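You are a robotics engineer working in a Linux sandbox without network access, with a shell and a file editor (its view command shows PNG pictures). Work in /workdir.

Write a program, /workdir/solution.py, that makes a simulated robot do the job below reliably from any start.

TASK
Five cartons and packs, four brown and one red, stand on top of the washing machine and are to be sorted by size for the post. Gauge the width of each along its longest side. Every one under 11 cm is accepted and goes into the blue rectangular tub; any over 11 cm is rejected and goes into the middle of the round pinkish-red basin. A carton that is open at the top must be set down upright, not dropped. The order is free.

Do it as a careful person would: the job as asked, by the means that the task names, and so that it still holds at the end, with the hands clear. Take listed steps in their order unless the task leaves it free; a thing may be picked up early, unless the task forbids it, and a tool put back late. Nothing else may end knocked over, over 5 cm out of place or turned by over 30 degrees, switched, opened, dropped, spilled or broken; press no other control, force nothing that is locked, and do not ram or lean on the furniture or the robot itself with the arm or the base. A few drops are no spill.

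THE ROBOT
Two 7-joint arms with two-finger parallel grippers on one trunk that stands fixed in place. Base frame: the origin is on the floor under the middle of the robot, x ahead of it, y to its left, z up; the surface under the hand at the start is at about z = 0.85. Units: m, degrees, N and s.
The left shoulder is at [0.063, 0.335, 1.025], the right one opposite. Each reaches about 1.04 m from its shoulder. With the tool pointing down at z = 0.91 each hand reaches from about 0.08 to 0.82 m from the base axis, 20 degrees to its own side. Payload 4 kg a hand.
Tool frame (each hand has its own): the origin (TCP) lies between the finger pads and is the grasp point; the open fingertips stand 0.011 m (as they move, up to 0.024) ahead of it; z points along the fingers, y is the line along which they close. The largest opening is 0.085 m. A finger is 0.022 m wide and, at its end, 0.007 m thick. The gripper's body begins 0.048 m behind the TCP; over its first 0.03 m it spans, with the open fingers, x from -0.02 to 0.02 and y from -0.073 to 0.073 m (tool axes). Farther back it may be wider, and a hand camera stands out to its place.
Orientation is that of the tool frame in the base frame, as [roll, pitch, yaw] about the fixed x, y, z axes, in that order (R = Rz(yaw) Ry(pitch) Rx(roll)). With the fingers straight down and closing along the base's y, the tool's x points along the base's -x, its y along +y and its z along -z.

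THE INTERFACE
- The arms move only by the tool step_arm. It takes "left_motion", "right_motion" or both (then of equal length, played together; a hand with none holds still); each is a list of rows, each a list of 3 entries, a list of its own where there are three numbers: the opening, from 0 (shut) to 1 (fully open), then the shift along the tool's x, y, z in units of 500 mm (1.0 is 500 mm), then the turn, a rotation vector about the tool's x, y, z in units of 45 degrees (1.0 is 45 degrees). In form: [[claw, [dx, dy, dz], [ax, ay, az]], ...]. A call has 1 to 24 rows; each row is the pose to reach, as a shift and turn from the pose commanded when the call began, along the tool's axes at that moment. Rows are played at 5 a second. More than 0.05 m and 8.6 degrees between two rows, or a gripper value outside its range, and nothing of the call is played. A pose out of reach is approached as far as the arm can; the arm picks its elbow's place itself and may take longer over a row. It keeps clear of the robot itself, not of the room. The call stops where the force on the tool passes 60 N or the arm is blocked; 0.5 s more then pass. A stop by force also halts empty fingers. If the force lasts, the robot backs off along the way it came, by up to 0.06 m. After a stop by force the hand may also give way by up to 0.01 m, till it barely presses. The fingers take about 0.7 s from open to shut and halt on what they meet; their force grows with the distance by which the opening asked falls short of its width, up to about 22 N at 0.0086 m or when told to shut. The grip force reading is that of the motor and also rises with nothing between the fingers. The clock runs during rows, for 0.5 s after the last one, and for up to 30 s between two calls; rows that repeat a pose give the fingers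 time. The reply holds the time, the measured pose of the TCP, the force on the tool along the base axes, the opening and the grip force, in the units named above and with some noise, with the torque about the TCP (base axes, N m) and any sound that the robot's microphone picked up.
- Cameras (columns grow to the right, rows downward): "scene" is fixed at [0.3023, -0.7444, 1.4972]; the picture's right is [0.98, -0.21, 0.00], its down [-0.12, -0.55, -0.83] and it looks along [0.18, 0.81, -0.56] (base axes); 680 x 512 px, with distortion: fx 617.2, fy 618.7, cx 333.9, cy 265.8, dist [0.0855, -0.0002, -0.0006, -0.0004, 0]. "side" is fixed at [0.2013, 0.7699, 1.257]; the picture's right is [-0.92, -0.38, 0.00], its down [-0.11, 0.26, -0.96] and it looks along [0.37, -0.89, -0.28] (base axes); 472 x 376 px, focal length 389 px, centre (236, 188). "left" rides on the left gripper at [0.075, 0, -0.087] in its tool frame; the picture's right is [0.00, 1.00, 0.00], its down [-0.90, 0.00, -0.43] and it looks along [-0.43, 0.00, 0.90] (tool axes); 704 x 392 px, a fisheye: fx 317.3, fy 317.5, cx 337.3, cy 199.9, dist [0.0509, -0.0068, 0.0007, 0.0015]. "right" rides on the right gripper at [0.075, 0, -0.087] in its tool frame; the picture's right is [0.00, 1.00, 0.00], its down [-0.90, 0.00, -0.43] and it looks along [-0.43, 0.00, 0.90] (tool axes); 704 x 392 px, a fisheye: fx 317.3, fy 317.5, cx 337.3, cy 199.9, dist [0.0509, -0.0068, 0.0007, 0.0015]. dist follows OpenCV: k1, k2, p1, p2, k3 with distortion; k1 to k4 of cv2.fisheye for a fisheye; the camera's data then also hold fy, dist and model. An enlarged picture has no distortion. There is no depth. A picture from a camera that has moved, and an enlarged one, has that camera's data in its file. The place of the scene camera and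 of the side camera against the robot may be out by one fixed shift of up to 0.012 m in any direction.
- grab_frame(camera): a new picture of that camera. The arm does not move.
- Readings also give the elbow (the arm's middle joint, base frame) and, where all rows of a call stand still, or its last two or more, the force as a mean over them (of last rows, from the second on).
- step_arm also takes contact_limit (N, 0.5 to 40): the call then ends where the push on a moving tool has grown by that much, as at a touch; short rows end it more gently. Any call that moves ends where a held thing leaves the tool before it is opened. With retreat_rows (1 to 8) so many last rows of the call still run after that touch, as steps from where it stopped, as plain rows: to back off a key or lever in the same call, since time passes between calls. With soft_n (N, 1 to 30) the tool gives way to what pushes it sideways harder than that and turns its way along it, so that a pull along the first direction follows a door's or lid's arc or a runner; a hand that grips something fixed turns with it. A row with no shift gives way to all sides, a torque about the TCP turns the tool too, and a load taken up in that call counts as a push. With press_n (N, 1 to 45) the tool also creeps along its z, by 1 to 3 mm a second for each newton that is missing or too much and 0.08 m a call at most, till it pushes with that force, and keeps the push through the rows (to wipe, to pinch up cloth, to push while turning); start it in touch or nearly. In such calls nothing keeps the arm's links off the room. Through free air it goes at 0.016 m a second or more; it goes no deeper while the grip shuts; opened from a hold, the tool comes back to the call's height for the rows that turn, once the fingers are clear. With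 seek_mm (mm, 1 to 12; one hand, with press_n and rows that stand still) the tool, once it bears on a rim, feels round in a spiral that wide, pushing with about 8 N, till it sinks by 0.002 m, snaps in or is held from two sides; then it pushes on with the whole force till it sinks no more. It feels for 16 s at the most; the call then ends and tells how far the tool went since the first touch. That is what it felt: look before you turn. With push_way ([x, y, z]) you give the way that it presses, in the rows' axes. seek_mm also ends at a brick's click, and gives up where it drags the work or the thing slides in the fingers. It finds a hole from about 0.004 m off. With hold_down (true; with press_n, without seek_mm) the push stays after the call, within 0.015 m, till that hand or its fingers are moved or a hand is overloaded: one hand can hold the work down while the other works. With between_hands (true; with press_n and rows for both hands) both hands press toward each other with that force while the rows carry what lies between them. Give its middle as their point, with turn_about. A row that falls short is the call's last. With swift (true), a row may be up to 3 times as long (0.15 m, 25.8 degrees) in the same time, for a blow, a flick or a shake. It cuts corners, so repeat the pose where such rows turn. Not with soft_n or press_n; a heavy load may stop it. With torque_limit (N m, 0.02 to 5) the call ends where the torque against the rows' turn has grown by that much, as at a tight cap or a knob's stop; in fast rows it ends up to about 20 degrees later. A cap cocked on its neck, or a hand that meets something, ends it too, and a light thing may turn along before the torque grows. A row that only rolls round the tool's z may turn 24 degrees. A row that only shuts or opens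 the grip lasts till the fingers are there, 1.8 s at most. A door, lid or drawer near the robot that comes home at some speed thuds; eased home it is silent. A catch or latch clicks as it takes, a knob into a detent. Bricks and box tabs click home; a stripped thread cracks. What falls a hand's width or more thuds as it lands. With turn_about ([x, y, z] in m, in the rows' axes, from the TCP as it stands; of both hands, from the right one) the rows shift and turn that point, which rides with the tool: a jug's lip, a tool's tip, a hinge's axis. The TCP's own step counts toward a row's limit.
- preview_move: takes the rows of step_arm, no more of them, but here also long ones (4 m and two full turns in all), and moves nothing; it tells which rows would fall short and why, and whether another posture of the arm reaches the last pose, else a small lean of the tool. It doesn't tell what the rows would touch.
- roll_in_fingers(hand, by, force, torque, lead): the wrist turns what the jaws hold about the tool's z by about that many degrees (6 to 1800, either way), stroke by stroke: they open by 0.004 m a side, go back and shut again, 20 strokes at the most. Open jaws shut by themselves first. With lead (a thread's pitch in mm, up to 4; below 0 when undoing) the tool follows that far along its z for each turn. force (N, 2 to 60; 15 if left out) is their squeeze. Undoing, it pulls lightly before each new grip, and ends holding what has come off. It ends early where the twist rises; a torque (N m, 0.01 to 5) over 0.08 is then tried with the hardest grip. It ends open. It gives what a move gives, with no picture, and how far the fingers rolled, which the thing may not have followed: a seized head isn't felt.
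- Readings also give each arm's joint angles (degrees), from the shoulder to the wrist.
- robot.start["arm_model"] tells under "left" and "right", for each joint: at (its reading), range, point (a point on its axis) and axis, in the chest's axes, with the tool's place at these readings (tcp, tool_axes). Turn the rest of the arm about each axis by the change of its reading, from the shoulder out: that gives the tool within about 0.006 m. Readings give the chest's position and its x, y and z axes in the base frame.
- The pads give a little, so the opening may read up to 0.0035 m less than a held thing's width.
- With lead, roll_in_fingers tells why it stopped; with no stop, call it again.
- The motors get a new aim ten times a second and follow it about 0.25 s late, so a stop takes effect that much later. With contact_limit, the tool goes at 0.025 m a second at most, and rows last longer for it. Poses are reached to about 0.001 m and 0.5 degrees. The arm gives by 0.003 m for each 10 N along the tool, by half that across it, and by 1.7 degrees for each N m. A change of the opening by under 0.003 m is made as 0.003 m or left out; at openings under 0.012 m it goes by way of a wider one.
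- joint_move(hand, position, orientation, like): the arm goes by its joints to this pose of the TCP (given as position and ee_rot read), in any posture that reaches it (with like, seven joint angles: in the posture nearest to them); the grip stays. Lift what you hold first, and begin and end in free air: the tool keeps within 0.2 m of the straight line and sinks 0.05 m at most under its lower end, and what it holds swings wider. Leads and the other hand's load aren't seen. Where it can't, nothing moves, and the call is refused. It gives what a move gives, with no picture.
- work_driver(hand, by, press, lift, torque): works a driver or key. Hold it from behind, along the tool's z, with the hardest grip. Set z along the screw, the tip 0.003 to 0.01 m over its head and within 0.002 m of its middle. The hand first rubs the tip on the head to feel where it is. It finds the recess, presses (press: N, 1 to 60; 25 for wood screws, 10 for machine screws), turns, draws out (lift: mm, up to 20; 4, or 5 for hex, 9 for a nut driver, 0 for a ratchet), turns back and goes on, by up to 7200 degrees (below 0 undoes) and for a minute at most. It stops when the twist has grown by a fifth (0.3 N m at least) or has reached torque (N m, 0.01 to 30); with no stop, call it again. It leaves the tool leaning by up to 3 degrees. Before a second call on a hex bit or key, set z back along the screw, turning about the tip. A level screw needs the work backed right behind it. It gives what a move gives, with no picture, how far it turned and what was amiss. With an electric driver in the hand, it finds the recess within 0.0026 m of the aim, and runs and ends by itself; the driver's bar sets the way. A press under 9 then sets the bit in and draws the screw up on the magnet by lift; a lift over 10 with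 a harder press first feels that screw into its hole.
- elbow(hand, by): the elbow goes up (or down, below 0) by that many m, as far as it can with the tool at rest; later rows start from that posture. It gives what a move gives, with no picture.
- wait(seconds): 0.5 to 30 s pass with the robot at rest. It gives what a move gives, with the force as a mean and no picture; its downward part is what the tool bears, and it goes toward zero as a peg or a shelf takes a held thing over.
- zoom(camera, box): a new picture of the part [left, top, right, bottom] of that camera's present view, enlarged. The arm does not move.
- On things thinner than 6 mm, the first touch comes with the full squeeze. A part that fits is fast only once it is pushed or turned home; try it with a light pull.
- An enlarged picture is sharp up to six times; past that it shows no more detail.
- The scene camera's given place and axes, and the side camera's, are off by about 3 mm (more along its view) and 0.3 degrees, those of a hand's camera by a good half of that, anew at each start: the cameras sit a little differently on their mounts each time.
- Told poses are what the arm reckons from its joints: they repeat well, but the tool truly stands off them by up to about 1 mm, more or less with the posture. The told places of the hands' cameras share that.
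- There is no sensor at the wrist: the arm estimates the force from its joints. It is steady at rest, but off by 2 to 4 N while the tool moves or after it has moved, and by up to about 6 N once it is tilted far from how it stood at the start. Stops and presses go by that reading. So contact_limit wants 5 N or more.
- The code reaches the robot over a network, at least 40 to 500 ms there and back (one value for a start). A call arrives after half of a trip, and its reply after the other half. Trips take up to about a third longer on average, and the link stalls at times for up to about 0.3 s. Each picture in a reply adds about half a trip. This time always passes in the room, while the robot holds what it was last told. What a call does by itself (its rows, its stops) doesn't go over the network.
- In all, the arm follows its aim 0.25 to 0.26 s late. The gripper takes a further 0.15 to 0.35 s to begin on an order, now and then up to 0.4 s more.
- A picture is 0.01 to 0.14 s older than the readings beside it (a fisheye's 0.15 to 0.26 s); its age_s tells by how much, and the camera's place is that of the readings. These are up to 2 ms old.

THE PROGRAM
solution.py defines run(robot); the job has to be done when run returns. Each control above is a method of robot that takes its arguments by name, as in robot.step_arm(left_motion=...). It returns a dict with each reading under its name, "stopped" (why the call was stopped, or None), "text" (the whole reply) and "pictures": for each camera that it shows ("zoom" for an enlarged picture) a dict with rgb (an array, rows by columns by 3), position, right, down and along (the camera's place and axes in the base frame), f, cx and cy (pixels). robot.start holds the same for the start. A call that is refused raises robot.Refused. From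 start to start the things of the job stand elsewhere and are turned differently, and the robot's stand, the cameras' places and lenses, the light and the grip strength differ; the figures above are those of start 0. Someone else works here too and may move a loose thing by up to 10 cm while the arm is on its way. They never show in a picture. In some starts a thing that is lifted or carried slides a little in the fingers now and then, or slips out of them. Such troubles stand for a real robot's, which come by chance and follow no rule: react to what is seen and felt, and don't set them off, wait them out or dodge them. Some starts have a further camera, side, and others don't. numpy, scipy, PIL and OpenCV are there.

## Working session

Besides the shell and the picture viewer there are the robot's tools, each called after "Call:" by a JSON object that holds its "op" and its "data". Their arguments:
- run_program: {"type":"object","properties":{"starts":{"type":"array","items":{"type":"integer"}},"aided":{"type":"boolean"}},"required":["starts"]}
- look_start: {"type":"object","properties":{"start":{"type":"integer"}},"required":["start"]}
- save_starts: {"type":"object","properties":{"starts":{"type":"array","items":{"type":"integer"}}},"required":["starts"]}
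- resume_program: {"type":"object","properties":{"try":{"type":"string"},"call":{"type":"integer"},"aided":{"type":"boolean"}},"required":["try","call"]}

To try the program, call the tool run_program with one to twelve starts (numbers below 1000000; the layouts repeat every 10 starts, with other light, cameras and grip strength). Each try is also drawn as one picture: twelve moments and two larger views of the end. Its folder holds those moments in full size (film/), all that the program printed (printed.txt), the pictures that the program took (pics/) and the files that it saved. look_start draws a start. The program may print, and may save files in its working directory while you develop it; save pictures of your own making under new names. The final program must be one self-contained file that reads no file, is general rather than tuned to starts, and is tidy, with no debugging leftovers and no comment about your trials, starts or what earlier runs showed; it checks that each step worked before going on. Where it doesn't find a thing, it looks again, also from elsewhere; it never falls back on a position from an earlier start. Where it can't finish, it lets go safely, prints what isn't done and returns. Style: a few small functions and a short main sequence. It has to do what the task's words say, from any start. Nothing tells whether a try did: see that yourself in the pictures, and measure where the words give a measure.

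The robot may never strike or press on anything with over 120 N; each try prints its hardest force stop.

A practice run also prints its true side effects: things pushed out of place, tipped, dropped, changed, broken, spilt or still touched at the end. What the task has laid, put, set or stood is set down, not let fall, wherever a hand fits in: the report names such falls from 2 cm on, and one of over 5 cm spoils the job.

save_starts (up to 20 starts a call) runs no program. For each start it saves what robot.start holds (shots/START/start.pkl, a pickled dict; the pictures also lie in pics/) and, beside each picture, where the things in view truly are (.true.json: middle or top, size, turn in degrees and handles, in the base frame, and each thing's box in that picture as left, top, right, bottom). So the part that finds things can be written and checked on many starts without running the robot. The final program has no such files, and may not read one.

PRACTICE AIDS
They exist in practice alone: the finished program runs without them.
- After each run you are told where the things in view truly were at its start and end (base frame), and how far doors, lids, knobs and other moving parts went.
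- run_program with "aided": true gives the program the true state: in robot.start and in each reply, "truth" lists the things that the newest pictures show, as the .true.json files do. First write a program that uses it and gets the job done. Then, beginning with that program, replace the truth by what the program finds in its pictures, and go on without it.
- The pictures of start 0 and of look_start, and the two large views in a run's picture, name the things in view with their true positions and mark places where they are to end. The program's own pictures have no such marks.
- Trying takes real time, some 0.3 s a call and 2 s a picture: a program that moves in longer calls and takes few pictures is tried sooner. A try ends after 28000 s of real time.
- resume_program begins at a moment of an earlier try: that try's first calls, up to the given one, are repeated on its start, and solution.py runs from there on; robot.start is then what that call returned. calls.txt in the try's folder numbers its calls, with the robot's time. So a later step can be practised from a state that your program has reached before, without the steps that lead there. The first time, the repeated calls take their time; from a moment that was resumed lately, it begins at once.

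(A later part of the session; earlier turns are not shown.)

```bash
cd /workdir && ls && wc -l src/*.py && cat mk.sh && cat src/a_head.py src/b_see.py
```

```text
core.py
ev.py
ev2.py
ev3.py
geo.py
lib0.py
logs.py
mk.sh
my
pics
runs
shots
slide.py
solution.py
src
start0
stats.py
truth.py
v1.py
v2.py
v3.py
v4.py
v5.py
v6.py
v7.py
v8.py
  102 src/a_head.py
  105 src/aided.py
  207 src/b_see.py
  150 src/c_hand.py
  136 src/d_plan.py
   52 src/dev.py
  229 src/e_job.py
  981 total
cat src/a_head.py src/b_see.py src/c_hand.py src/d_plan.py src/e_job.py > core.py
if [ "$1" = dev ]; then cat core.py src/dev.py > solution.py; fi
if [ "$1" = final ]; then cp core.py solution.py; fi
"""Gauge the cartons on the washing machine and sort them: under 11 cm to the tub, over it to the basin."""
from dataclasses import dataclass, field, replace
from itertools import product

import cv2
import numpy as np
from scipy.optimize import minimize
from scipy.spatial.transform import Rotation

TOP = 0.85          # height of the washing machine's top
LIMIT = 0.11        # longest side that is still accepted
FLOOR = 0.004       # thickness of a container's floor
JAWS = 0.085        # largest opening
WRIST = 0.31        # from the TCP back to the wrist
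ARM = 0.725         # from the shoulder to the wrist, nearly stretched
SHOULDER = np.array([0.063, 0.335, 1.025])
CABINET = (0.53, 1.335)     # beyond this x the wrist stays under this z, clear of the wall cabinet


class Trouble(Exception):
    """A step did not go as planned; the hand backs off and the top is looked over again."""


def unit(degrees):
    return np.array([np.cos(np.radians(degrees)), np.sin(np.radians(degrees))])


def frame(degrees):
    """Rows: the directions along and across a yaw."""
    return np.array([unit(degrees), unit(degrees + 90)])


def wrap(angle, period=360):
    return (angle + period / 2) % period - period / 2


# ---------------------------------------------------------------- things

SQUARE = np.array([[1, 1], [-1, 1], [-1, -1], [1, -1]])
ARC = np.concatenate([SQUARE * unit(angle) for angle in np.linspace(3, 87, 7)])


@dataclass(eq=False)
class Thing:
    """An upright box or bowl. kind: brown, red, tub or basin; yaw is that of its long side."""
    kind: str
    xy: np.ndarray
    yaw: float
    size: np.ndarray
    base: float = TOP

    @property
    def top(self):
        return self.base + self.size[2]

    @property
    def hollow(self):
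        return self.kind in ("tub", "basin")

    @property
    def rounding(self):
        return {"tub": 0.025, "basin": self.size[1] / 2}.get(self.kind, 0.0)

    @property
    def taper(self):
        """By how much a container's foot is narrower than its rim, on each side."""
        return {"tub": 0.15, "basin": 0.45}.get(self.kind, 0.0) * self.size[2]

    def local(self, xy):
        return (xy - self.xy) @ frame(self.yaw).T

    def outside(self, xy):
        """Signed distance from the outline, seen from above."""
        q = np.abs(self.local(xy)) - self.size[:2] / 2 + self.rounding
        return np.linalg.norm(np.maximum(q, 0), axis=-1) + np.minimum(q.max(-1), 0) - self.rounding

    def gap(self, points):
        """Room between this thing and points that come down from above."""
        side, above = self.outside(points[:, :2]), points[:, 2] - self.top
        if self.hollow:
            side = np.maximum(side, self.taper * np.minimum(above, 0) / self.size[2] - side - 0.002)
        return np.maximum(side, above).min()

    def corners(self):
        """Points whose convex hull is the thing."""
        rings = {"brown": [(0, 0), (1, 0)], "red": [(0, 0), (0.64, 0), (1, 0.007)],
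                 "tub": [(0, self.taper), (1, 0)], "basin": [(0, self.taper), (0.45, 0.018), (1, 0)]}[self.kind]
        level, inset = np.array(rings).T[:, :, None, None]
        arc = ARC if self.hollow else SQUARE
        ring = np.sign(arc) * (self.size[:2] / 2 - self.rounding) + arc * (self.rounding - inset)
        height = np.broadcast_to(self.base + level * self.size[2], ring[..., :1].shape)
        return np.concatenate([self.xy + ring @ frame(self.yaw), height], axis=2).reshape(-1, 3)

    def sole(self):
        """Points that cover the underside."""
        grid = np.array(list(product(np.linspace(-0.5, 0.5, 9), repeat=2)))
        return np.c_[self.xy + grid * self.size[:2] @ frame(self.yaw), np.full(len(grid), self.base)]


def room(points, things):
    return min([thing.gap(points) for thing in things], default=1.0)


# ---------------------------------------------------------------- seeing
# Each picture is laid flat on the plane of the top, 1 mm to a cell. There a thing covers the shadow that it
# would cast from the camera, and it is found by fitting that shadow to its colour in all views at once.

ORIGIN, CELLS = np.array([0.15, -0.65]), (1150, 1300)
BOWLS = {"tub": np.array([0.20, 0.14, 0.055]), "basin": np.array([0.24, 0.24, 0.099])}


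def cell(xy):
    return (xy - ORIGIN) * 1000


def ramp(value, low, high):
    return np.clip((value - low) / (high - low), 0, 1)


def project(picture, points):
    """Pixels of points in a hand camera's fisheye picture."""
    seen = (points - picture["position"]) @ np.array([picture["right"], picture["down"], picture["along"]]).T
    radius = np.linalg.norm(seen[..., :2], axis=-1, keepdims=True) + 1e-9
    angle = np.minimum(np.arctan2(radius, seen[..., 2:]), 1.5)
    bent = angle * np.polyval([*picture["dist"][::-1], 1], angle ** 2)
    return seen[..., :2] / radius * bent * [picture["f"], picture["fy"]] + [picture["cx"], picture["cy"]]


def paint(image, points, value):
    """Fill the convex hull of the points."""
    cv2.fillConvexPoly(image, cv2.convexHull(np.round(points * 16).astype(np.int32)), value, shift=4)
    return image


def hulls(mask):
    """The mask with each of its patches filled out to a convex one."""
    filled = np.zeros(mask.shape, np.float32)
    for contour in cv2.findContours(mask.astype(np.uint8), cv2.RETR_EXTERNAL, cv2.CHAIN_APPROX_SIMPLE)[0]:
        paint(filled, contour, 1)
    return filled


def mostly_within(mask, area):
    """What lies within the area of the mask, with the whole of each patch that lies mostly within it."""
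    _, patch = cv2.connectedComponents(mask.astype(np.uint8))
    share = np.bincount(patch.ravel(), area.ravel()) / np.bincount(patch.ravel())
    return mask & ((share[patch] > 0.4) | (area > 0))


def shrunk(image, by):
    return cv2.erode(image, np.ones((2 * by + 1, 2 * by + 1)))


class View:
    """One hand camera's picture as votes for (above 0) and against (below 0) each kind of thing."""

    def __init__(self, picture, hidden):
        self.eye = picture["position"]
        rows, columns = np.mgrid[4.5:CELLS[1]:10, 4.5:CELLS[0]:10]
        plane = np.dstack([ORIGIN[0] + columns / 1000, ORIGIN[1] + rows / 1000, np.full(rows.shape, TOP)])
        pixels = cv2.resize(project(picture, plane).astype(np.float32), CELLS)
        clear = cv2.circle(np.zeros(picture["rgb"].shape[:2], np.uint8), (int(picture["cx"]), int(picture["cy"])),
                           int(1.16 * picture["f"]), 1, cv2.FILLED)
        for points in hidden:
            paint(clear, project(picture, points), 0)
        self.seen = cv2.remap(shrunk(clear, 4), pixels, None, cv2.INTER_NEAREST) > 0
        self.weight = self.seen * cv2.resize((0.1 / np.sum((plane - self.eye) ** 2, axis=2)).astype(np.float32), CELLS)
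        smooth = cv2.GaussianBlur(picture["rgb"].astype(np.float32), (0, 0), 0.8)
        red, green, blue = cv2.split(np.log(cv2.remap(smooth, pixels, None, cv2.INTER_LINEAR) + 4))
        self.colour = np.dstack([red - green, green - blue + 0.08 * (green - 5), green])
        self.colour -= self.white()
        redness, yellowness, light = cv2.split(self.colour)
        self.bare = (self.seen * ramp(yellowness, 0.13, 0.09) * ramp(np.abs(redness - 0.05), 0.28, 0.18)
                     * ramp(light, -0.7, -0.45))

    def white(self):
        """The colour of the bare top: the lighter half of what is nearly grey there."""
        (left, near), (right, far) = cell(np.array([[0.42, -0.33], [0.90, 0.21]])).astype(int)
        sample = self.colour[near:far:3, left:right:3][self.seen[near:far:3, left:right:3]]
        grey = sample[(np.abs(sample[:, 0] - 0.05) < 0.2) & (np.abs(sample[:, 1] - 0.05) < 0.2)]
        if len(grey) < 100:
            raise Trouble("the top is not in view")
        grey = grey[grey[:, 1] < np.percentile(grey[:, 1], 25) + 0.08]
        return np.median(grey[grey[:, 2] >= np.median(grey[:, 2])], axis=0)

    def vote(self, top):
        """Sort the colours. Brown counts only in patches that lie on the top, as the floor looks the same."""
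        redness, yellowness, light = cv2.split(self.colour)
        on_top = paint(np.zeros_like(light), cell(top), 1)
        blue = ramp(redness, -0.15, -0.3) * self.seen
        pink = ramp(redness - np.maximum(yellowness - 0.05, 0) * 1.5, 0.2, 0.34) * self.seen
        scarlet = ramp(redness, 0.75, 1.0)
        plain = (1 - pink) * (1 - blue) * self.seen
        card = ramp(yellowness, 0.025, 0.06) * plain
        patches = np.maximum(mostly_within((card > 0.9) & (light > -0.55), on_top), on_top * (card > 0.9))
        brown = ramp(yellowness, 0.09, 0.13) * patches * plain
        lit = brown * ramp(light, -0.7, -0.5)
        label = shrunk(hulls(patches), 3) * (1 - brown)
        gap = shrunk(self.bare * (1 - card) * (1 - label) * on_top, 5) * (self.weight > 0.45)
        inside = np.maximum(ramp(light, -0.45, -0.7) * ramp(yellowness, 0.18, 0.12), 0.5 * card * (1 - brown))
        wall = pink * (0.5 + 0.5 * scarlet) - 0.25 * (1 - pink)
        mouth = inside * plain * on_top - 0.35 * self.bare * (1 - card) - pink - 0.3 * (blue + brown)
        tub, basin, against = hulls(blue > 0.5), hulls(pink > 0.5), np.maximum(self.bare, 0.3)
        votes = {"brown": 0.6 * brown + 0.4 * lit + 0.3 * label * card - (1 - label) * (self.bare + 0.2 * (blue + pink)) - 4 * gap,
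                 "lit": lit - self.bare * (1 - label),
                 "red": wall, "mouth": mouth - wall,
                 "tub": tub - (1 - tub) * against, "basin": pink * (1 - scarlet) - (1 - basin) * against}
        self.votes = {kind: ((vote - 0.02) * self.weight).astype(np.float32) for kind, vote in votes.items()}
        return self

    def shadow(self, corners):
        scale = (self.eye[2] - TOP) / np.maximum(self.eye[2] - corners[:, 2:], 0.01)
        return cell(self.eye[:2] + (corners[:, :2] - self.eye[:2]) * scale)

    def tally(self, corners, image):
        """The sum of an image within the shadow of these corners."""
        shadow = self.shadow(corners)
        left, near = np.clip(shadow.min(axis=0).astype(int), 0, np.subtract(CELLS, 1))
        right, far = np.maximum(shadow.max(axis=0).astype(int) + 2, [left + 1, near + 1])
        part = image[near:far, left:right]
        return cv2.sumElems(part * paint(np.zeros_like(part), shadow - [left, near], 1))[0]


def cover(views, things, kinds=("brown", "lit", "red", "mouth")):
    """Take known things out of the votes for these kinds."""
    for view, thing, kind in product(views, things, kinds):
        paint(view.votes[kind], view.shadow(replace(thing, size=thing.size + [0.005, 0.005, 0.002]).corners()), 0)


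def outline(views):
    """Corners of the washing machine's top, from its front against the floor and its long left edge."""
    (left, near), (right, middle), (_, far) = cell(np.array([[0.42, -0.25], [0.85, 0.15], [0.85, 0.42]])).astype(int)
    bare = np.sum([view.bare for view in views], axis=0) > 0.8 * np.sum([view.seen for view in views], axis=0)
    front = ORIGIN[0] + np.argmax(bare[near:middle].mean(axis=0) > 0.4) / 1000
    steps = [np.abs(cv2.blur(cv2.Sobel(view.colour, -1, 0, 1), (5, 5))).sum(axis=2) * view.seen for view in views]
    side = 0.15 + np.argmax(np.median(np.array(steps)[:, middle:far, left:right], axis=2).sum(axis=0)) / 1000
    return np.array(list(product((front, front + 0.55), (side - 0.60, side))))


def support(thing, views):
    """The votes for a thing within its shadows; the red carton's open mouth has votes of its own."""
    corners = thing.corners()
    parts = [(corners, thing.kind)] + [(corners[-4:], "mouth")] * (thing.kind == "red")
    return sum(view.tally(part, view.votes[kind]) for view in views for part, kind in parts)


def agreement(thing, views):
    """The mean vote within a thing's shadows: high where the thing is just what the pictures show."""
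    corners = thing.corners()
    return support(thing, views) / (sum(view.tally(corners, view.weight) for view in views) + 1)


def changed(thing, by):
    """The thing shifted along and across, turned and, by any further numbers, resized."""
    size = np.maximum(thing.size + np.pad(by[3:], (0, 6 - len(by))), 0.004)
    yaw = thing.yaw + np.degrees(by[2] / max(size[0], 0.05))
    return replace(thing, xy=thing.xy + by[:2] @ frame(thing.yaw), yaw=yaw, size=size)


def fit(thing, views, step, sides=0):
    """Fit a thing to the views by short steps, so that it cannot leap to a neighbour or swallow it."""
    count, score = 3 + sides, support(thing, views)
    for turn in range(20):
        simplex = np.vstack([np.zeros(count), (-1) ** turn * step * np.eye(count)])
        best = minimize(lambda by: -support(changed(thing, by), views), simplex[0], method="Nelder-Mead",
                        bounds=[(-3 * step, 3 * step)] * count,
                        options={"initial_simplex": simplex, "xatol": step / 12, "fatol": np.inf, "maxfev": 14 * count})
        thing, gain, score = changed(thing, best.x), -best.fun - score, -best.fun
        if turn and gain < 0.002 * abs(score):
            break
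    return thing


def best_fit(guesses, views, step, sides=0):
    fits = [fit(guess, views, step, sides) for guess in guesses]
    return fit(max(fits, key=lambda thing: support(thing, views)), views, 0.002, sides)


def peak(views, kind, width):
    """The place where the votes for a kind are densest over a square of this width, and their mean there."""
    total = cv2.blur(np.sum([view.votes[kind] for view in views], axis=0), (width, width))
    _, height, _, place = cv2.minMaxLoc(total)
    return ORIGIN + np.array(place) / 1000, height


def find_bowl(kind, views):
    xy, _ = peak(views, kind, 130)
    bowl = best_fit([Thing(kind, xy, yaw, BOWLS[kind]) for yaw in (0, 60, 120)], views, 0.015)
    return bowl if agreement(bowl, views) > 0.45 else None


def find_cartons(kind, clue, views, count, base=TOP):
    """Up to so many cartons of one colour, each grown from a small one where the clue's votes are densest."""
    found = []
    seed, step = ([0.04, 0.03, 0.02], 0.004) if kind == "brown" else ([0.10, 0.05, 0.07], 0.01)
    for _ in range(count + 3):
        xy, strength = peak(views, clue, 25)
        if len(found) >= count or strength < 0.35:
            break
        carton = best_fit([Thing(kind, xy, yaw, np.array(seed), base) for yaw in (0, 60, 120)], views, step, 3)
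        if carton.size[1] > carton.size[0]:
            carton = replace(carton, yaw=carton.yaw + 90, size=carton.size[[1, 0, 2]])
        cover(views, [Thing(kind, xy, 0, np.array([0.02, 0.02, 0]))], [clue])
        if carton.size.min() > 0.011 and np.median(carton.size) > 0.03 and agreement(carton, views) > 0.3:
            found.append(carton)
            cover(views, [carton])
        else:
            cover(views, [carton], [clue])
    return found
```

```bash
cd /workdir && cat src/c_hand.py src/d_plan.py
```

```text
# ---------------------------------------------------------------- hands
# A pose is [x, y, z, heading, tilt]: the camera looks along the heading, the fingers lean that way by the tilt.

def axes(pose):
    return Rotation.from_euler("ZY", [pose[3], -pose[4]], degrees=True).as_matrix() * [-1, 1, -1]


def raised(pose, by):
    return pose + [0, 0, by, 0, 0]


def wrist(pose):
    return pose[:3] - WRIST * axes(pose)[:, 2]


def tip(opening):
    """How far the fingertips stand ahead of the TCP."""
    return np.sqrt(0.057 ** 2 - (opening / 2 - 0.005) ** 2) - 0.032


def gripper_parts(opening):
    """Boxes (low and high corner, tool frame) that hold the fingers, knuckles, body and fittings."""
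    y, z = opening / 2, tip(opening)
    finger = [[[-0.011, y, z - 0.044], [0.011, y + 0.0135, z]],
              [[-0.020, y, -0.110], [0.020, y + 0.031, z - 0.044]]]
    body = [[[-0.020, -y, -0.100], [0.020, y, -0.048]],
            [[-0.038, -0.038, -0.200], [0.038, 0.038, -0.092]],
            [[-0.055, -0.018, -0.135], [-0.030, 0.018, -0.083]],
            [[0.060, -0.015, -0.125], [0.102, 0.015, -0.078]]]
    return np.concatenate([finger, np.multiply(finger, [1, -1, 1]), body])


def gripper_points(pose, opening, parts=slice(None)):
    share = np.array(list(product((0, 0.5, 1), repeat=3)))
    boxes = gripper_parts(opening)[parts]
    points = boxes[:, :1] + share * (boxes[:, 1:] - boxes[:, :1])
    return pose[:3] + points.reshape(-1, 3) @ axes(pose).T


class Hand:
    def __init__(self, robot, side):
        self.robot, self.side = robot, side
        self.sign = 1 if side == "left" else -1
        self.shoulder = SHOULDER * [1, self.sign, 1]
        self.asked, self.pose = JAWS, np.zeros(5)
        self.read(robot.start)

    def read(self, reply):
        self.axes = Rotation.from_euler("xyz", reply[self.side + "_ee_rot"], degrees=True).as_matrix()
        heading = np.degrees(np.arctan2(-self.axes[0, 1], self.axes[1, 1]))
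        heading = self.pose[3] + wrap(heading - self.pose[3])
        tilt = np.degrees(np.arctan2(unit(heading) @ self.axes[:2, 2], -self.axes[2, 2]))
        self.pose = np.array([*reply[self.side + "_position"], heading, tilt])
        self.opening = reply[self.side + "_opening"]
        self.squeeze = reply[self.side + "_finger_force"]

    def rows(self, poses):
        return [[self.asked / JAWS, (self.axes.T @ (pose[:3] - self.pose[:3]) / 0.5).tolist(),
                 (Rotation.from_matrix(self.axes.T @ axes(pose)).as_rotvec(degrees=True) / 45).tolist()]
                for pose in poses]

    def bearing(self, point):
        x, y = point[:2] - self.shoulder[:2]
        return np.degrees(np.arctan2(y, x))

    def unwind(self, pose):
        """The same pose with its heading counted within the last joint's range."""
        bearing = self.bearing(wrist(pose))
        return np.array([*pose[:3], bearing + self.sign * (self.sign * (pose[3] - bearing) % 360), pose[4]])

    def reaches(self, pose):
        arm = wrist(pose) - self.shoulder
        inward = -axes(pose)[:2, 2] @ arm[:2] / np.linalg.norm(arm[:2])
        return (0.3 < np.linalg.norm(arm) < ARM and inward < 0.15
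                and abs(wrap(pose[3] - self.bearing(wrist(pose)))) > 22)

    def drawn_in(self, pose):
        """The pose, brought a little nearer to the shoulder where the arm is too short for it."""
        arm = wrist(pose) - self.shoulder
        excess = np.linalg.norm(arm[:2]) - np.sqrt(ARM ** 2 - arm[2] ** 2)
        return pose - [*np.clip(excess, 0, 0.04) * unit(self.bearing(wrist(pose))), 0, 0, 0]

    def mirrored(self, pose):
        """This hand's counterpart of a pose of the left hand."""
        return np.multiply(pose, [1, self.sign, 1, self.sign, 1])

    def route(self, goals, step):
        """Poses for rows through the goals, eased at both ends and kept under the wall cabinet."""
        stops = [self.pose, *goals]
        line = np.concatenate([np.linspace(a, b, 40) for a, b in zip(stops, stops[1:])])
        for pose in line[1:]:
            x, _, z = wrist(pose)
            pose[2] -= max(0, z - CABINET[1] - 5 * max(0, CABINET[0] - x))
        moves = np.diff(line, axis=0)
        effort = np.maximum(np.linalg.norm(moves[:, :3], axis=1) / step, np.linalg.norm(moves[:, 3:], axis=1) / 7.5)
        done = np.r_[0, np.cumsum(effort + 1e-9)]
        pace = np.r_[0.4, np.ones(int(done[-1]) + 1), 0.4]
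        marks = np.cumsum(pace) / pace.sum() * done[-1]
        return np.stack([np.interp(marks, done, column) for column in line.T], axis=1)

    def move(self, *goals, step=0.04):
        stopped = play({self: self.route(goals, step)})
        if stopped:
            raise Trouble(f"the {self.side} hand did not get there ({stopped})")

    def lower(self, goal, step, force):
        """Go gently to the goal or to a touch before it; tells whether it got there."""
        return not play({self: self.route([goal], step)}, contact_limit=force)

    def jaws(self, opening):
        self.asked = float(np.clip(opening, 0, JAWS))
        self.read(self.robot.step_arm(**{self.side + "_motion": [[self.asked / JAWS, [0, 0, 0], [0, 0, 0]]] * 4}))

    def holds(self):
        return self.squeeze > 2.0 and self.opening > self.asked + 0.0005

    def clench(self, tries):
        """Close step by step till the squeeze is firm, and no harder."""
        for _ in range(tries):
            if self.holds() and self.squeeze > 7:
                return
            self.jaws(self.asked - 0.0032)
        if not self.holds():
            raise Trouble("there is nothing between the fingers")

    def look(self, held=None):
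        """A view from the hand's camera, less what the gripper and a held carton hide."""
        picture = self.robot.grab_frame(camera=self.side)["pictures"][self.side]
        hidden = list(gripper_points(self.pose, self.opening, [0, 1, 2, 3, 5]).reshape(5, -1, 3))
        return View(picture, hidden + ([replace(held, size=held.size + 0.008).corners()] if held else []))


def play(routes, **options):
    """Run the hands through their routes together; returns why they were stopped, if they were."""
    count = max(map(len, routes.values()))
    robot = next(iter(routes)).robot
    for chunk in np.array_split(np.arange(count), -(-count // 22)):
        poses = {hand: route[np.minimum(chunk, len(route) - 1)] for hand, route in routes.items()}
        try:
            reply = robot.step_arm(**{hand.side + "_motion": hand.rows(poses[hand]) for hand in routes}, **options)
        except robot.Refused:
            return "refused"
        for hand in routes:
            hand.read(reply)
        if reply["stopped"]:
            return reply["stopped"]
        if any(np.linalg.norm((hand.pose - poses[hand][-1]) / [1, 1, 1, 600, 600]) > 0.008 for hand in routes):
            return "out of reach"
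    return None

# ---------------------------------------------------------------- planning

class Grip:
    """A way to hold a carton across one side: the pads on its middle, the gripper's body above its top."""

    def __init__(self, hand, carton, turn, tilt, play):
        self.hand, self.turn, self.tilt, self.play = hand, turn, tilt, play
        self.width = carton.size[1 if turn % 180 == 0 else 0]
        self.spread = min(JAWS, self.width + play)
        cos, sin = unit(tilt)
        ahead = tip(min(self.width, JAWS))
        tips = ahead * cos + 0.011 * abs(sin)
        depth = 0.029 if carton.kind == "red" else 0.024 * cos - 0.012 * abs(sin)
        self.height = max(tips + 0.007, carton.size[2] - depth)
        self.offset = (min(carton.size[2] - self.height + tips, 0.037) / 2 - ahead) * sin

    def pose(self, carton):
        heading = carton.yaw + self.turn
        xy = carton.xy + self.offset * unit(heading)
        return self.hand.unwind(np.array([*xy, carton.base + self.height, heading, self.tilt]))

    def above(self, carton, by):
        """The pose with the TCP this far above the carton's top."""
        return raised(self.pose(carton), carton.size[2] + by - self.height)

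    def hover(self, carton):
        """The pose with the open fingers well above everything that stands on the top."""
        return self.above(carton, max(TOP + 0.14 - carton.top, 0.07))

    def room(self, carton, things, opening):
        return room(gripper_points(self.pose(carton), opening), things)

    def held(self, carton):
        """The carton where the hand has it now."""
        x, y, z, heading, _ = self.hand.pose
        return replace(carton, xy=[x, y] - self.offset * unit(heading), yaw=heading - self.turn, base=z - self.height)


def grips(carton, hands, tilts, plays=(0.022, 0.014)):
    every = [Grip(hand, carton, *way) for hand in hands for way in product((0, 90, 180, 270), tilts, plays)]
    return [grip for grip in every if grip.width < JAWS - 0.008]


def turned_round(spot):
    return [spot, replace(spot, yaw=spot.yaw + 180)]


def tub_spots(carton, scene):
    """Places in the tub, best first: crosswise in a row on its floor, then on top of low cartons."""
    tub, packed = scene.tub, scene.packed
    towards = np.sign(tub.local(packed[0].xy)[0]) if packed else np.sign(unit(tub.yaw) @ [1, -0.5])
    spots = []
    for along, turn in product(np.arange(0.07, -0.07, -0.001) * (towards or 1), (90, 0)):
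        spot = replace(carton, xy=tub.xy + along * unit(tub.yaw), yaw=tub.yaw + turn, base=TOP + FLOOR)
        under = [thing for thing in packed if thing.outside(spot.sole()[:, :2]).min() < 0.005]
        spot.base = max([thing.top for thing in under], default=spot.base)
        if tub.gap(spot.sole()) < 0.005 or spot.base > tub.top - 0.002:
            continue
        if not under:
            spots.append((turn == 0, spot))
            continue
        bearers = [thing for thing in under if thing.top > spot.base - 0.006]
        borne = np.min([thing.outside(spot.sole()[:, :2]) for thing in bearers], axis=0) < 0.004
        if borne.mean() > 0.6:
            spots.append((20 * (spot.base - TOP) + 0.2 * (1 - borne.mean()) + (turn == 0) * 0.05
                          - min(room(spot.sole(), [tub] + [t for t in packed if t not in under]), 0.025), spot))
    return [spot for _, spot in sorted(spots, key=lambda pair: pair[0])]


def can_set(grip, spot, things):
    """Whether the hand reaches the spot and has room there to let go."""
    pose = grip.pose(spot)
    rim = max([thing.top for thing in things if thing.outside(spot.xy) < 0], default=spot.base)
    return (grip.hand.reaches(pose) and grip.hand.reaches(raised(pose, rim + 0.03 - spot.base))
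            and grip.room(spot, things, grip.width + 0.007) > 0.0)


def basin_spot(carton, grip, basin):
    """The middle of the basin, with the fingers leaning away from the shoulder."""
    heading = grip.hand.bearing(basin.xy) + 180
    return replace(carton, xy=basin.xy, yaw=heading - grip.turn, base=TOP + 0.015)


def final_spot(carton, grip, scene):
    """Where this grip can leave the carton for good, or None."""
    if carton.size.max() > LIMIT:
        spot = basin_spot(carton, grip, scene.basin)
        return spot if grip.hand.reaches(raised(grip.pose(spot), 0.03)) else None
    things = scene.others(carton)
    for spot in tub_spots(carton, scene):
        if any(can_set(g, spot, things) for g in grips(carton, scene.hands, [0], [0])):
            options = [s for s in turned_round(spot) if can_set(grip, s, things)]
            return min(options, key=lambda s: abs(grip.pose(s)[3] - grip.pose(carton)[3]), default=None)
    return None


def open_spot(carton, grip, scene):
    """A bare place within easy reach of both hands, to set the carton down for another grip."""
    things = scene.others(carton)
    places = np.array(list(product(np.arange(0.44, 0.60, 0.02), np.arange(-0.10, 0.11, 0.02))))
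    free = np.min([thing.outside(places) for thing in things] + [places[:, 0] - scene.top[0, 0] + 0.015], axis=0)
    free = np.minimum(free, 0.09) - 0.05 * np.linalg.norm(places - carton.xy, axis=1)
    for xy, turn in product(places[np.argsort(-free)[:20]], (0, 45, -45, 90, -90)):
        spot = replace(carton, xy=xy, yaw=carton.yaw + turn, base=TOP)
        if can_set(grip, spot, things) and room(spot.sole(), things) > 0.02:
            return spot
    return None


def grip_cost(carton, grip, scene):
    """Low for tall cartons, upright fingers, room all round and a way that has not failed before."""
    pose, space = grip.pose(carton), grip.room(carton, scene.others(carton), grip.spread)
    cost = 0.02 * abs(grip.tilt) - 3 * (carton.size[2] > 0.04) - 20 * grip.play + 0.1 * abs(pose[3] - grip.hand.pose[3]) / 180
    cost += 800 * max(0, 0.008 - space) + 10 * max(0, 0.03 - space)
    cost += 2 * sum(np.all(np.abs(pose - failed) < [0.02, 0.02, 0.02, 20, 8]) for failed in scene.failures)
    if carton.size.max() > LIMIT:
        cost += 5 * (np.linalg.norm(scene.basin.xy - grip.hand.shoulder[:2]) - 0.9)
    return cost


def choose(scene):
    """The next carton, its grip and its spot: straight to its place where a grip allows that."""
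    options = [(grip_cost(carton, grip, scene), carton, grip) for carton in scene.waiting
               for grip in grips(carton, scene.hands, (-30, -35, 0) if carton.size.max() > LIMIT else (0, -20, 20, -30))
               if grip.hand.reaches(grip.pose(carton)) and grip.hand.reaches(grip.hover(carton))]
    best, plan = np.inf, None
    for cost, carton, grip in sorted(options, key=lambda option: option[0]):
        if cost > best:
            break
        spot = final_spot(carton, grip, scene)
        if spot is None:
            cost, spot = cost + 1.5 + grip.width, open_spot(carton, grip, scene)
        if spot is not None and cost < best:
            best, plan = cost, (carton, grip, spot)
    return plan
```

```bash
cd /workdir && cat src/e_job.py src/dev.py
```

```text
# ---------------------------------------------------------------- the job

CARTONS = {"red": 1, "brown": 4}
LOOKOUTS = [[0.40, 0.12, 1.16, 295, 8], [0.47, 0.34, 1.15, 295, 12], [0.48, 0.24, 1.08, 190, 0], [0.52, 0.17, 1.04, 300, 15]]
PARKED = [0.30, 0.48, 1.15, 295, 0]


class Scene:
    """What is known of the top and of the things on it."""

    def __init__(self, robot):
        self.hands = [Hand(robot, side) for side in ("left", "right")]
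        self.top = self.tub = self.basin = None
        self.waiting, self.packed, self.rejected, self.failures = [], [], [], []

    def others(self, carton=None):
        return [thing for thing in (self.tub, self.basin, *self.waiting, *self.packed) if thing is not carton]

    def missing(self, kind):
        return CARTONS[kind] - sum(carton.kind == kind for carton in self.waiting + self.packed + self.rejected)

    def note_tub(self, tub):
        """Take the tub's place as seen; if it was moved, the cartons in it went along."""
        if self.packed and shifted(self.tub, tub) > 0.008:
            turn = wrap(tub.yaw - self.tub.yaw, 180)
            self.packed = [replace(carton, xy=tub.xy + (carton.xy - self.tub.xy) @ frame(turn), yaw=carton.yaw + turn)
                           for carton in self.packed]
        self.tub = tub

    def survey(self):
        """Look the top over with both hands, from more places while something is not accounted for."""
        views, self.waiting = [], []
        for lookout in LOOKOUTS:
            if play({hand: hand.route([hand.mirrored(lookout)], 0.045) for hand in self.hands}):
                for hand in self.hands:
                    hand.move(hand.mirrored(lookout))
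            views += [hand.look() for hand in self.hands]
            if len(views) > 2 and self.interpret(views):
                return

    def interpret(self, views):
        """Find the containers and the cartons that are not sorted yet; tells whether all are accounted for."""
        self.top = outline(views) if self.top is None else self.top
        tub, basin = (find_bowl(kind, [view.vote(self.top) for view in views]) for kind in BOWLS)
        self.waiting = []
        if tub is None or basin is None:
            return False
        self.note_tub(tub)
        self.basin = basin
        cover(views, [basin], ["red", "mouth"])
        cover(views, self.packed)
        cover(views, [tub], ["lit"])
        for kind, clue in (("red", "red"), ("brown", "lit")):
            found = find_cartons(kind, clue, views, self.missing(kind))
            self.waiting += [carton for carton in found if tub.outside(carton.xy) > 0]
        return not any(self.missing(kind) for kind in CARTONS)

    def close_view(self, hand, carton, held=False):
        """The hand's view of a carton, with the other cartons beside it left out."""
        view = hand.look(carton if held else None).vote(self.top)
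        cover([view], [thing for thing in self.waiting + self.packed if thing.top > carton.base + 0.008])
        return [view]


def shifted(thing, seen):
    """How far the ends of a thing have gone."""
    turn = wrap(seen.yaw - thing.yaw, 180) * (thing.kind != "basin")
    return np.hypot(np.linalg.norm(seen.xy - thing.xy), np.radians(turn) * thing.size[0] / 2)


def find_again(thing, views, slack, least=0.3, sides=0):
    """The thing as these views show it; it has to be about where it was."""
    seen = fit(thing, views, 0.003, sides)
    if shifted(thing, seen) > slack or agreement(seen, views) < least:
        raise Trouble(f"the {thing.kind} {'' if thing.hollow else 'carton '}is not where it was expected")
    return seen


def reach_for(scene, carton, grip):
    """Bring the open fingers round the carton, looking on the way and gauging it from close by."""
    hand = grip.hand
    hand.asked = grip.spread
    hand.move(grip.hover(carton))
    carton = find_again(carton, scene.close_view(hand, carton), 0.015)
    if not hand.lower(grip.above(carton, 0.035), 0.005, 10):
        raise Trouble("something is in the way of the hand")
    carton = find_again(carton, scene.close_view(hand, carton), 0.008, sides=2)
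    grip = Grip(hand, carton, grip.turn, grip.tilt, grip.play)
    hand.asked = grip.spread
    hand.lower(grip.above(carton, 0.025), 0.003, 8)
    hand.lower(grip.pose(carton), 0.002, 8)
    if hand.pose[2] > grip.pose(carton)[2] + 0.003:
        raise Trouble("the fingers touched something on their way down")
    find_again(carton, scene.close_view(hand, carton), 0.010, least=-1)
    return carton, grip


def take(carton, grip):
    """Grip the carton; the width that the fingers feel corrects its gauge."""
    hand = grip.hand
    hand.jaws(grip.width - 0.001)
    hand.clench(4)
    more = hand.opening + 0.001 - grip.width
    if abs(more) > 0.012:
        raise Trouble("the fingers do not feel the width that was seen")
    grip.width += more
    return replace(carton, size=carton.size + [more, more, 0])


def carry(scene, grip, spot):
    """Lift the carton over what stands on the way and bring it above the spot."""
    hand = grip.hand
    way = np.linspace(hand.pose[:2], spot.xy, 30)
    level = max([spot.base + 0.02] + [thing.top for thing in scene.others() if thing.outside(way).min() < 0.1]) + 0.02
    over = hand.drawn_in(grip.pose(replace(spot, base=level)))
    hand.move(hand.drawn_in(raised(hand.pose, max(0, over[2] - hand.pose[2]))), step=0.025)
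    hand.clench(1)
    hand.move(over, step=0.03)
    hand.clench(1)
    return over


def touch_down(grip, spot):
    """Lower the carton till it bears; returns how far above the spot that was."""
    hand, goal = grip.hand, grip.pose(spot)
    stops = [raised(goal, height) for height in (0.05, 0.015) if hand.pose[2] > goal[2] + height + 0.003]
    if all(hand.lower(stop, 0.005, 8) for stop in stops):
        hand.lower(raised(goal, TOP - 0.005 - spot.base), 0.002, 5)
    if not hand.holds():
        raise Trouble("the carton has left the fingers")
    return hand.pose[2] - goal[2]


def set_down(grip, spot, along):
    """Set the carton down by touch, a little to either side where it catches on an edge."""
    for nudge in (0.004, -0.004, 0, None):
        early = touch_down(grip, spot if nudge == 0.004 else nudged)
        if early > 0.03:
            raise Trouble("something is in the way of the carton")
        if early < 0.011 or nudge is None:
            return grip.held(spot)
        nudged = replace(spot, xy=spot.xy + nudge * along)
        grip.hand.move(raised(grip.hand.pose, 0.008), raised(grip.pose(nudged), early + 0.008), step=0.005)


def let_go(hand, up_to):
    hand.jaws(hand.opening + 0.008)
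    hand.move(raised(hand.pose, min(0.05, max(0, up_to[2] - hand.pose[2]))), up_to, step=0.02)


def deliver(scene, grip, spot):
    """Bring the held carton to its spot, and see that it lies there."""
    hand = grip.hand
    bowl = next((thing for thing in (scene.tub, scene.basin) if thing.outside(spot.xy) < 0), None)
    over = carry(scene, grip, spot)
    if bowl:
        find_again(bowl, scene.close_view(hand, grip.held(spot), held=True), 0.022)
    carton = set_down(grip, spot, unit(scene.tub.yaw))
    let_go(hand, over)
    views = scene.close_view(hand, carton)
    carton = find_again(carton, views, 0.025, least=0.15)
    if bowl:
        bowl = fit(bowl, views, 0.004)
        if bowl.outside(carton.xy) > (-0.02 if bowl.kind == "tub" else 0.03 - bowl.size[0] / 2):
            raise Trouble(f"the carton did not come to lie well in the {bowl.kind}")
        (scene.packed if bowl.kind == "tub" else scene.rejected).append(carton)
        print(f"a {carton.kind} carton of {100 * carton.size.max():.1f} cm is in the {bowl.kind}")


def put_back(scene, grip, carton):
    """Leave a carton that is still held where it was taken, or failing that just below the hand."""
    try:
        carry(scene, grip, carton)
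        touch_down(grip, carton)
    except Trouble:
        if grip.hand.holds():
            grip.hand.lower(grip.pose(replace(grip.held(carton), base=TOP - 0.005)), 0.003, 6)


def transfer(scene, carton, grip, spot):
    hand = grip.hand
    scene.waiting.remove(carton)
    for idle in scene.hands:
        if idle is not hand:
            idle.move(idle.mirrored(PARKED))
    carton, grip = reach_for(scene, carton, grip)
    carton = take(carton, grip)
    try:
        deliver(scene, grip, final_spot(carton, grip, scene) or replace(spot, size=carton.size))
    except Trouble:
        if hand.holds():
            put_back(scene, grip, carton)
        raise


def withdraw(hand):
    """Open, rise clear of everything and go back to the hand's own side."""
    if hand.pose[2] < TOP + 0.13:
        hand.jaws(max(hand.asked, hand.opening + 0.008))
        play({hand: hand.route([hand.drawn_in(raised(hand.pose, TOP + 0.14 - hand.pose[2]))], 0.02)})
    hand.asked = JAWS
    play({hand: hand.route([hand.mirrored(LOOKOUTS[0])], 0.045)})


def report(scene):
    for kind, count in CARTONS.items():
        left = count - sum(carton.kind == kind for carton in scene.packed + scene.rejected)
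        if left:
            print(f"not done: {left} {kind} of {count} not sorted")


def run(robot):
    scene = Scene(robot)
    for _ in range(20):
        plan = None
        try:
            scene.survey()
            plan = choose(scene)
            if plan is None:
                break
            transfer(scene, *plan)
        except Trouble as trouble:
            print(trouble)
            if plan:
                scene.failures.append(plan[1].pose(plan[0]))
        if plan:
            withdraw(plan[1].hand)
    report(scene)

# ---- development logging
import pickle, time, builtins
LOG=[]; TRUE={}
np.set_printoptions(suppress=True,precision=4,linewidth=200)
DET=open('details.txt','a')
def note(*a): builtins.print(*a,file=DET,flush=True)
def print(*a): note('##',*a); (builtins.print(*a) if ' is in the ' not in str(a[0]) else None)
NAMES={'tea box':'red','plastic tub':'tub','plastic basin':'basin','bean seed box':'brown','pea seed box':'brown','carrot seed box':'brown','poppy seed parcel':'brown'}
def _truth(r,tag):
    tr=r.get('truth') or []; tr=tr['things'] if isinstance(tr,dict) else tr
    for t in tr:
        if t['name'] in NAMES:
            o=TRUE.get(t['name'])
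            if o and (np.abs(np.subtract(o['centre'],t['centre'])).max()>.002 or abs(o['tilt']-t['tilt'])>1): note('   truth',tag,t['name'],o['centre'],o['yaw'],'->',t['centre'],t['yaw'],'tilt',t['tilt'],t['foot_top_z'])
            TRUE[t['name']]=t
class Spy:
    def __init__(s,r): s.r=r; s.start=r.start; s.Refused=r.Refused; s.last={}; s.t=0
    def step_arm(s,**k):
        r=s.r.step_arm(**k); s.last=r; s.t=r['t']
        sd='left' if 'left_motion' in k else 'right'
        import inspect; who=[f.function for f in inspect.stack()[1:6] if f.function not in('play','move','lower','<genexpr>','step_arm')]
        note('     %6.1f'%r['t'],'/'.join(who[:2]),sd[0],len(k[sd+'_motion']),r[sd+'_position'],'ask %.4f open'%(k[sd+'_motion'][-1][0]*.085),r[sd+'_opening'],'sq',r[sd+'_finger_force'],'F',r[sd+'_contact_force'],r['stopped'] or '',*[l for l in r['text'].split('\n') if 'sound' in l or 'hear' in l])
        return r
    def grab_frame(s,camera):
        import inspect; tag=[f.function for f in inspect.stack()[1:6] if f.function not in('look','close_view','<listcomp>')][0]
        r=s.r.grab_frame(camera=camera); _truth(r,tag); h=inspect.stack()[1].frame.f_locals['self']
        p=dict(r['pictures'][camera]); p['rgb']=cv2.imencode('.png',p['rgb'])[1]
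        LOG.append(dict(tag=tag,side=camera,pic=p,pose=h.pose.copy(),opening=h.opening,truth=dict(TRUE)))
        return r
def _err(f):
    best=None
    for n,t in TRUE.items():
        if NAMES[n]==f.kind:
            d=np.array(t['centre'][:2]); e=np.linalg.norm(d-f.xy)+abs(t['foot_top_z'][0]-f.base)
            if best is None or e<best[0]: best=(e,n,np.round((f.xy-d)*1000),round(wrap(f.yaw-t['yaw'],90),1))
    return ('%s xy %s yaw %.0f size %s base %.3f'%(f.kind,np.round(f.xy,3),f.yaw,np.round(f.size*1000),f.base))+(' | %s err %s %s'%best[1:] if best else '')
_fa=find_again
def find_again(thing,views,slack,least=0.3,sides=0):
    seen=fit(thing,views,0.003,sides); note('   look',len(LOG)-1,LOG[-1]['tag'],_err(seen),'shift %.1f/%.0f agree %.2f'%(shifted(thing,seen)*1000,slack*1000,agreement(seen,views)))
    return _fa(thing,views,slack,least,sides)
_ch=choose
def choose(scene):
    note('survey',len(LOG)-1,'top',scene.top[0],'missing',[scene.missing(k) for k in CARTONS])
    for t in scene.others(): t and note('    ',_err(t),'packed'*(t in scene.packed))
    t0=time.process_time(); p=_ch(scene)
    if p: note('PLAN',_err(p[0]),p[1].hand.side,p[1].turn,p[1].tilt,p[1].play,'room %.3f'%p[1].room(p[0],scene.others(p[0]),p[1].spread),'->',p[2].xy,'%.3f'%p[2].base,'cpu %.1f'%(time.process_time()-t0))
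    return p
_run=run
def run(robot):
    try: _run(Spy(robot))
    finally: pickle.dump(LOG,open('log.pkl','wb'))
```

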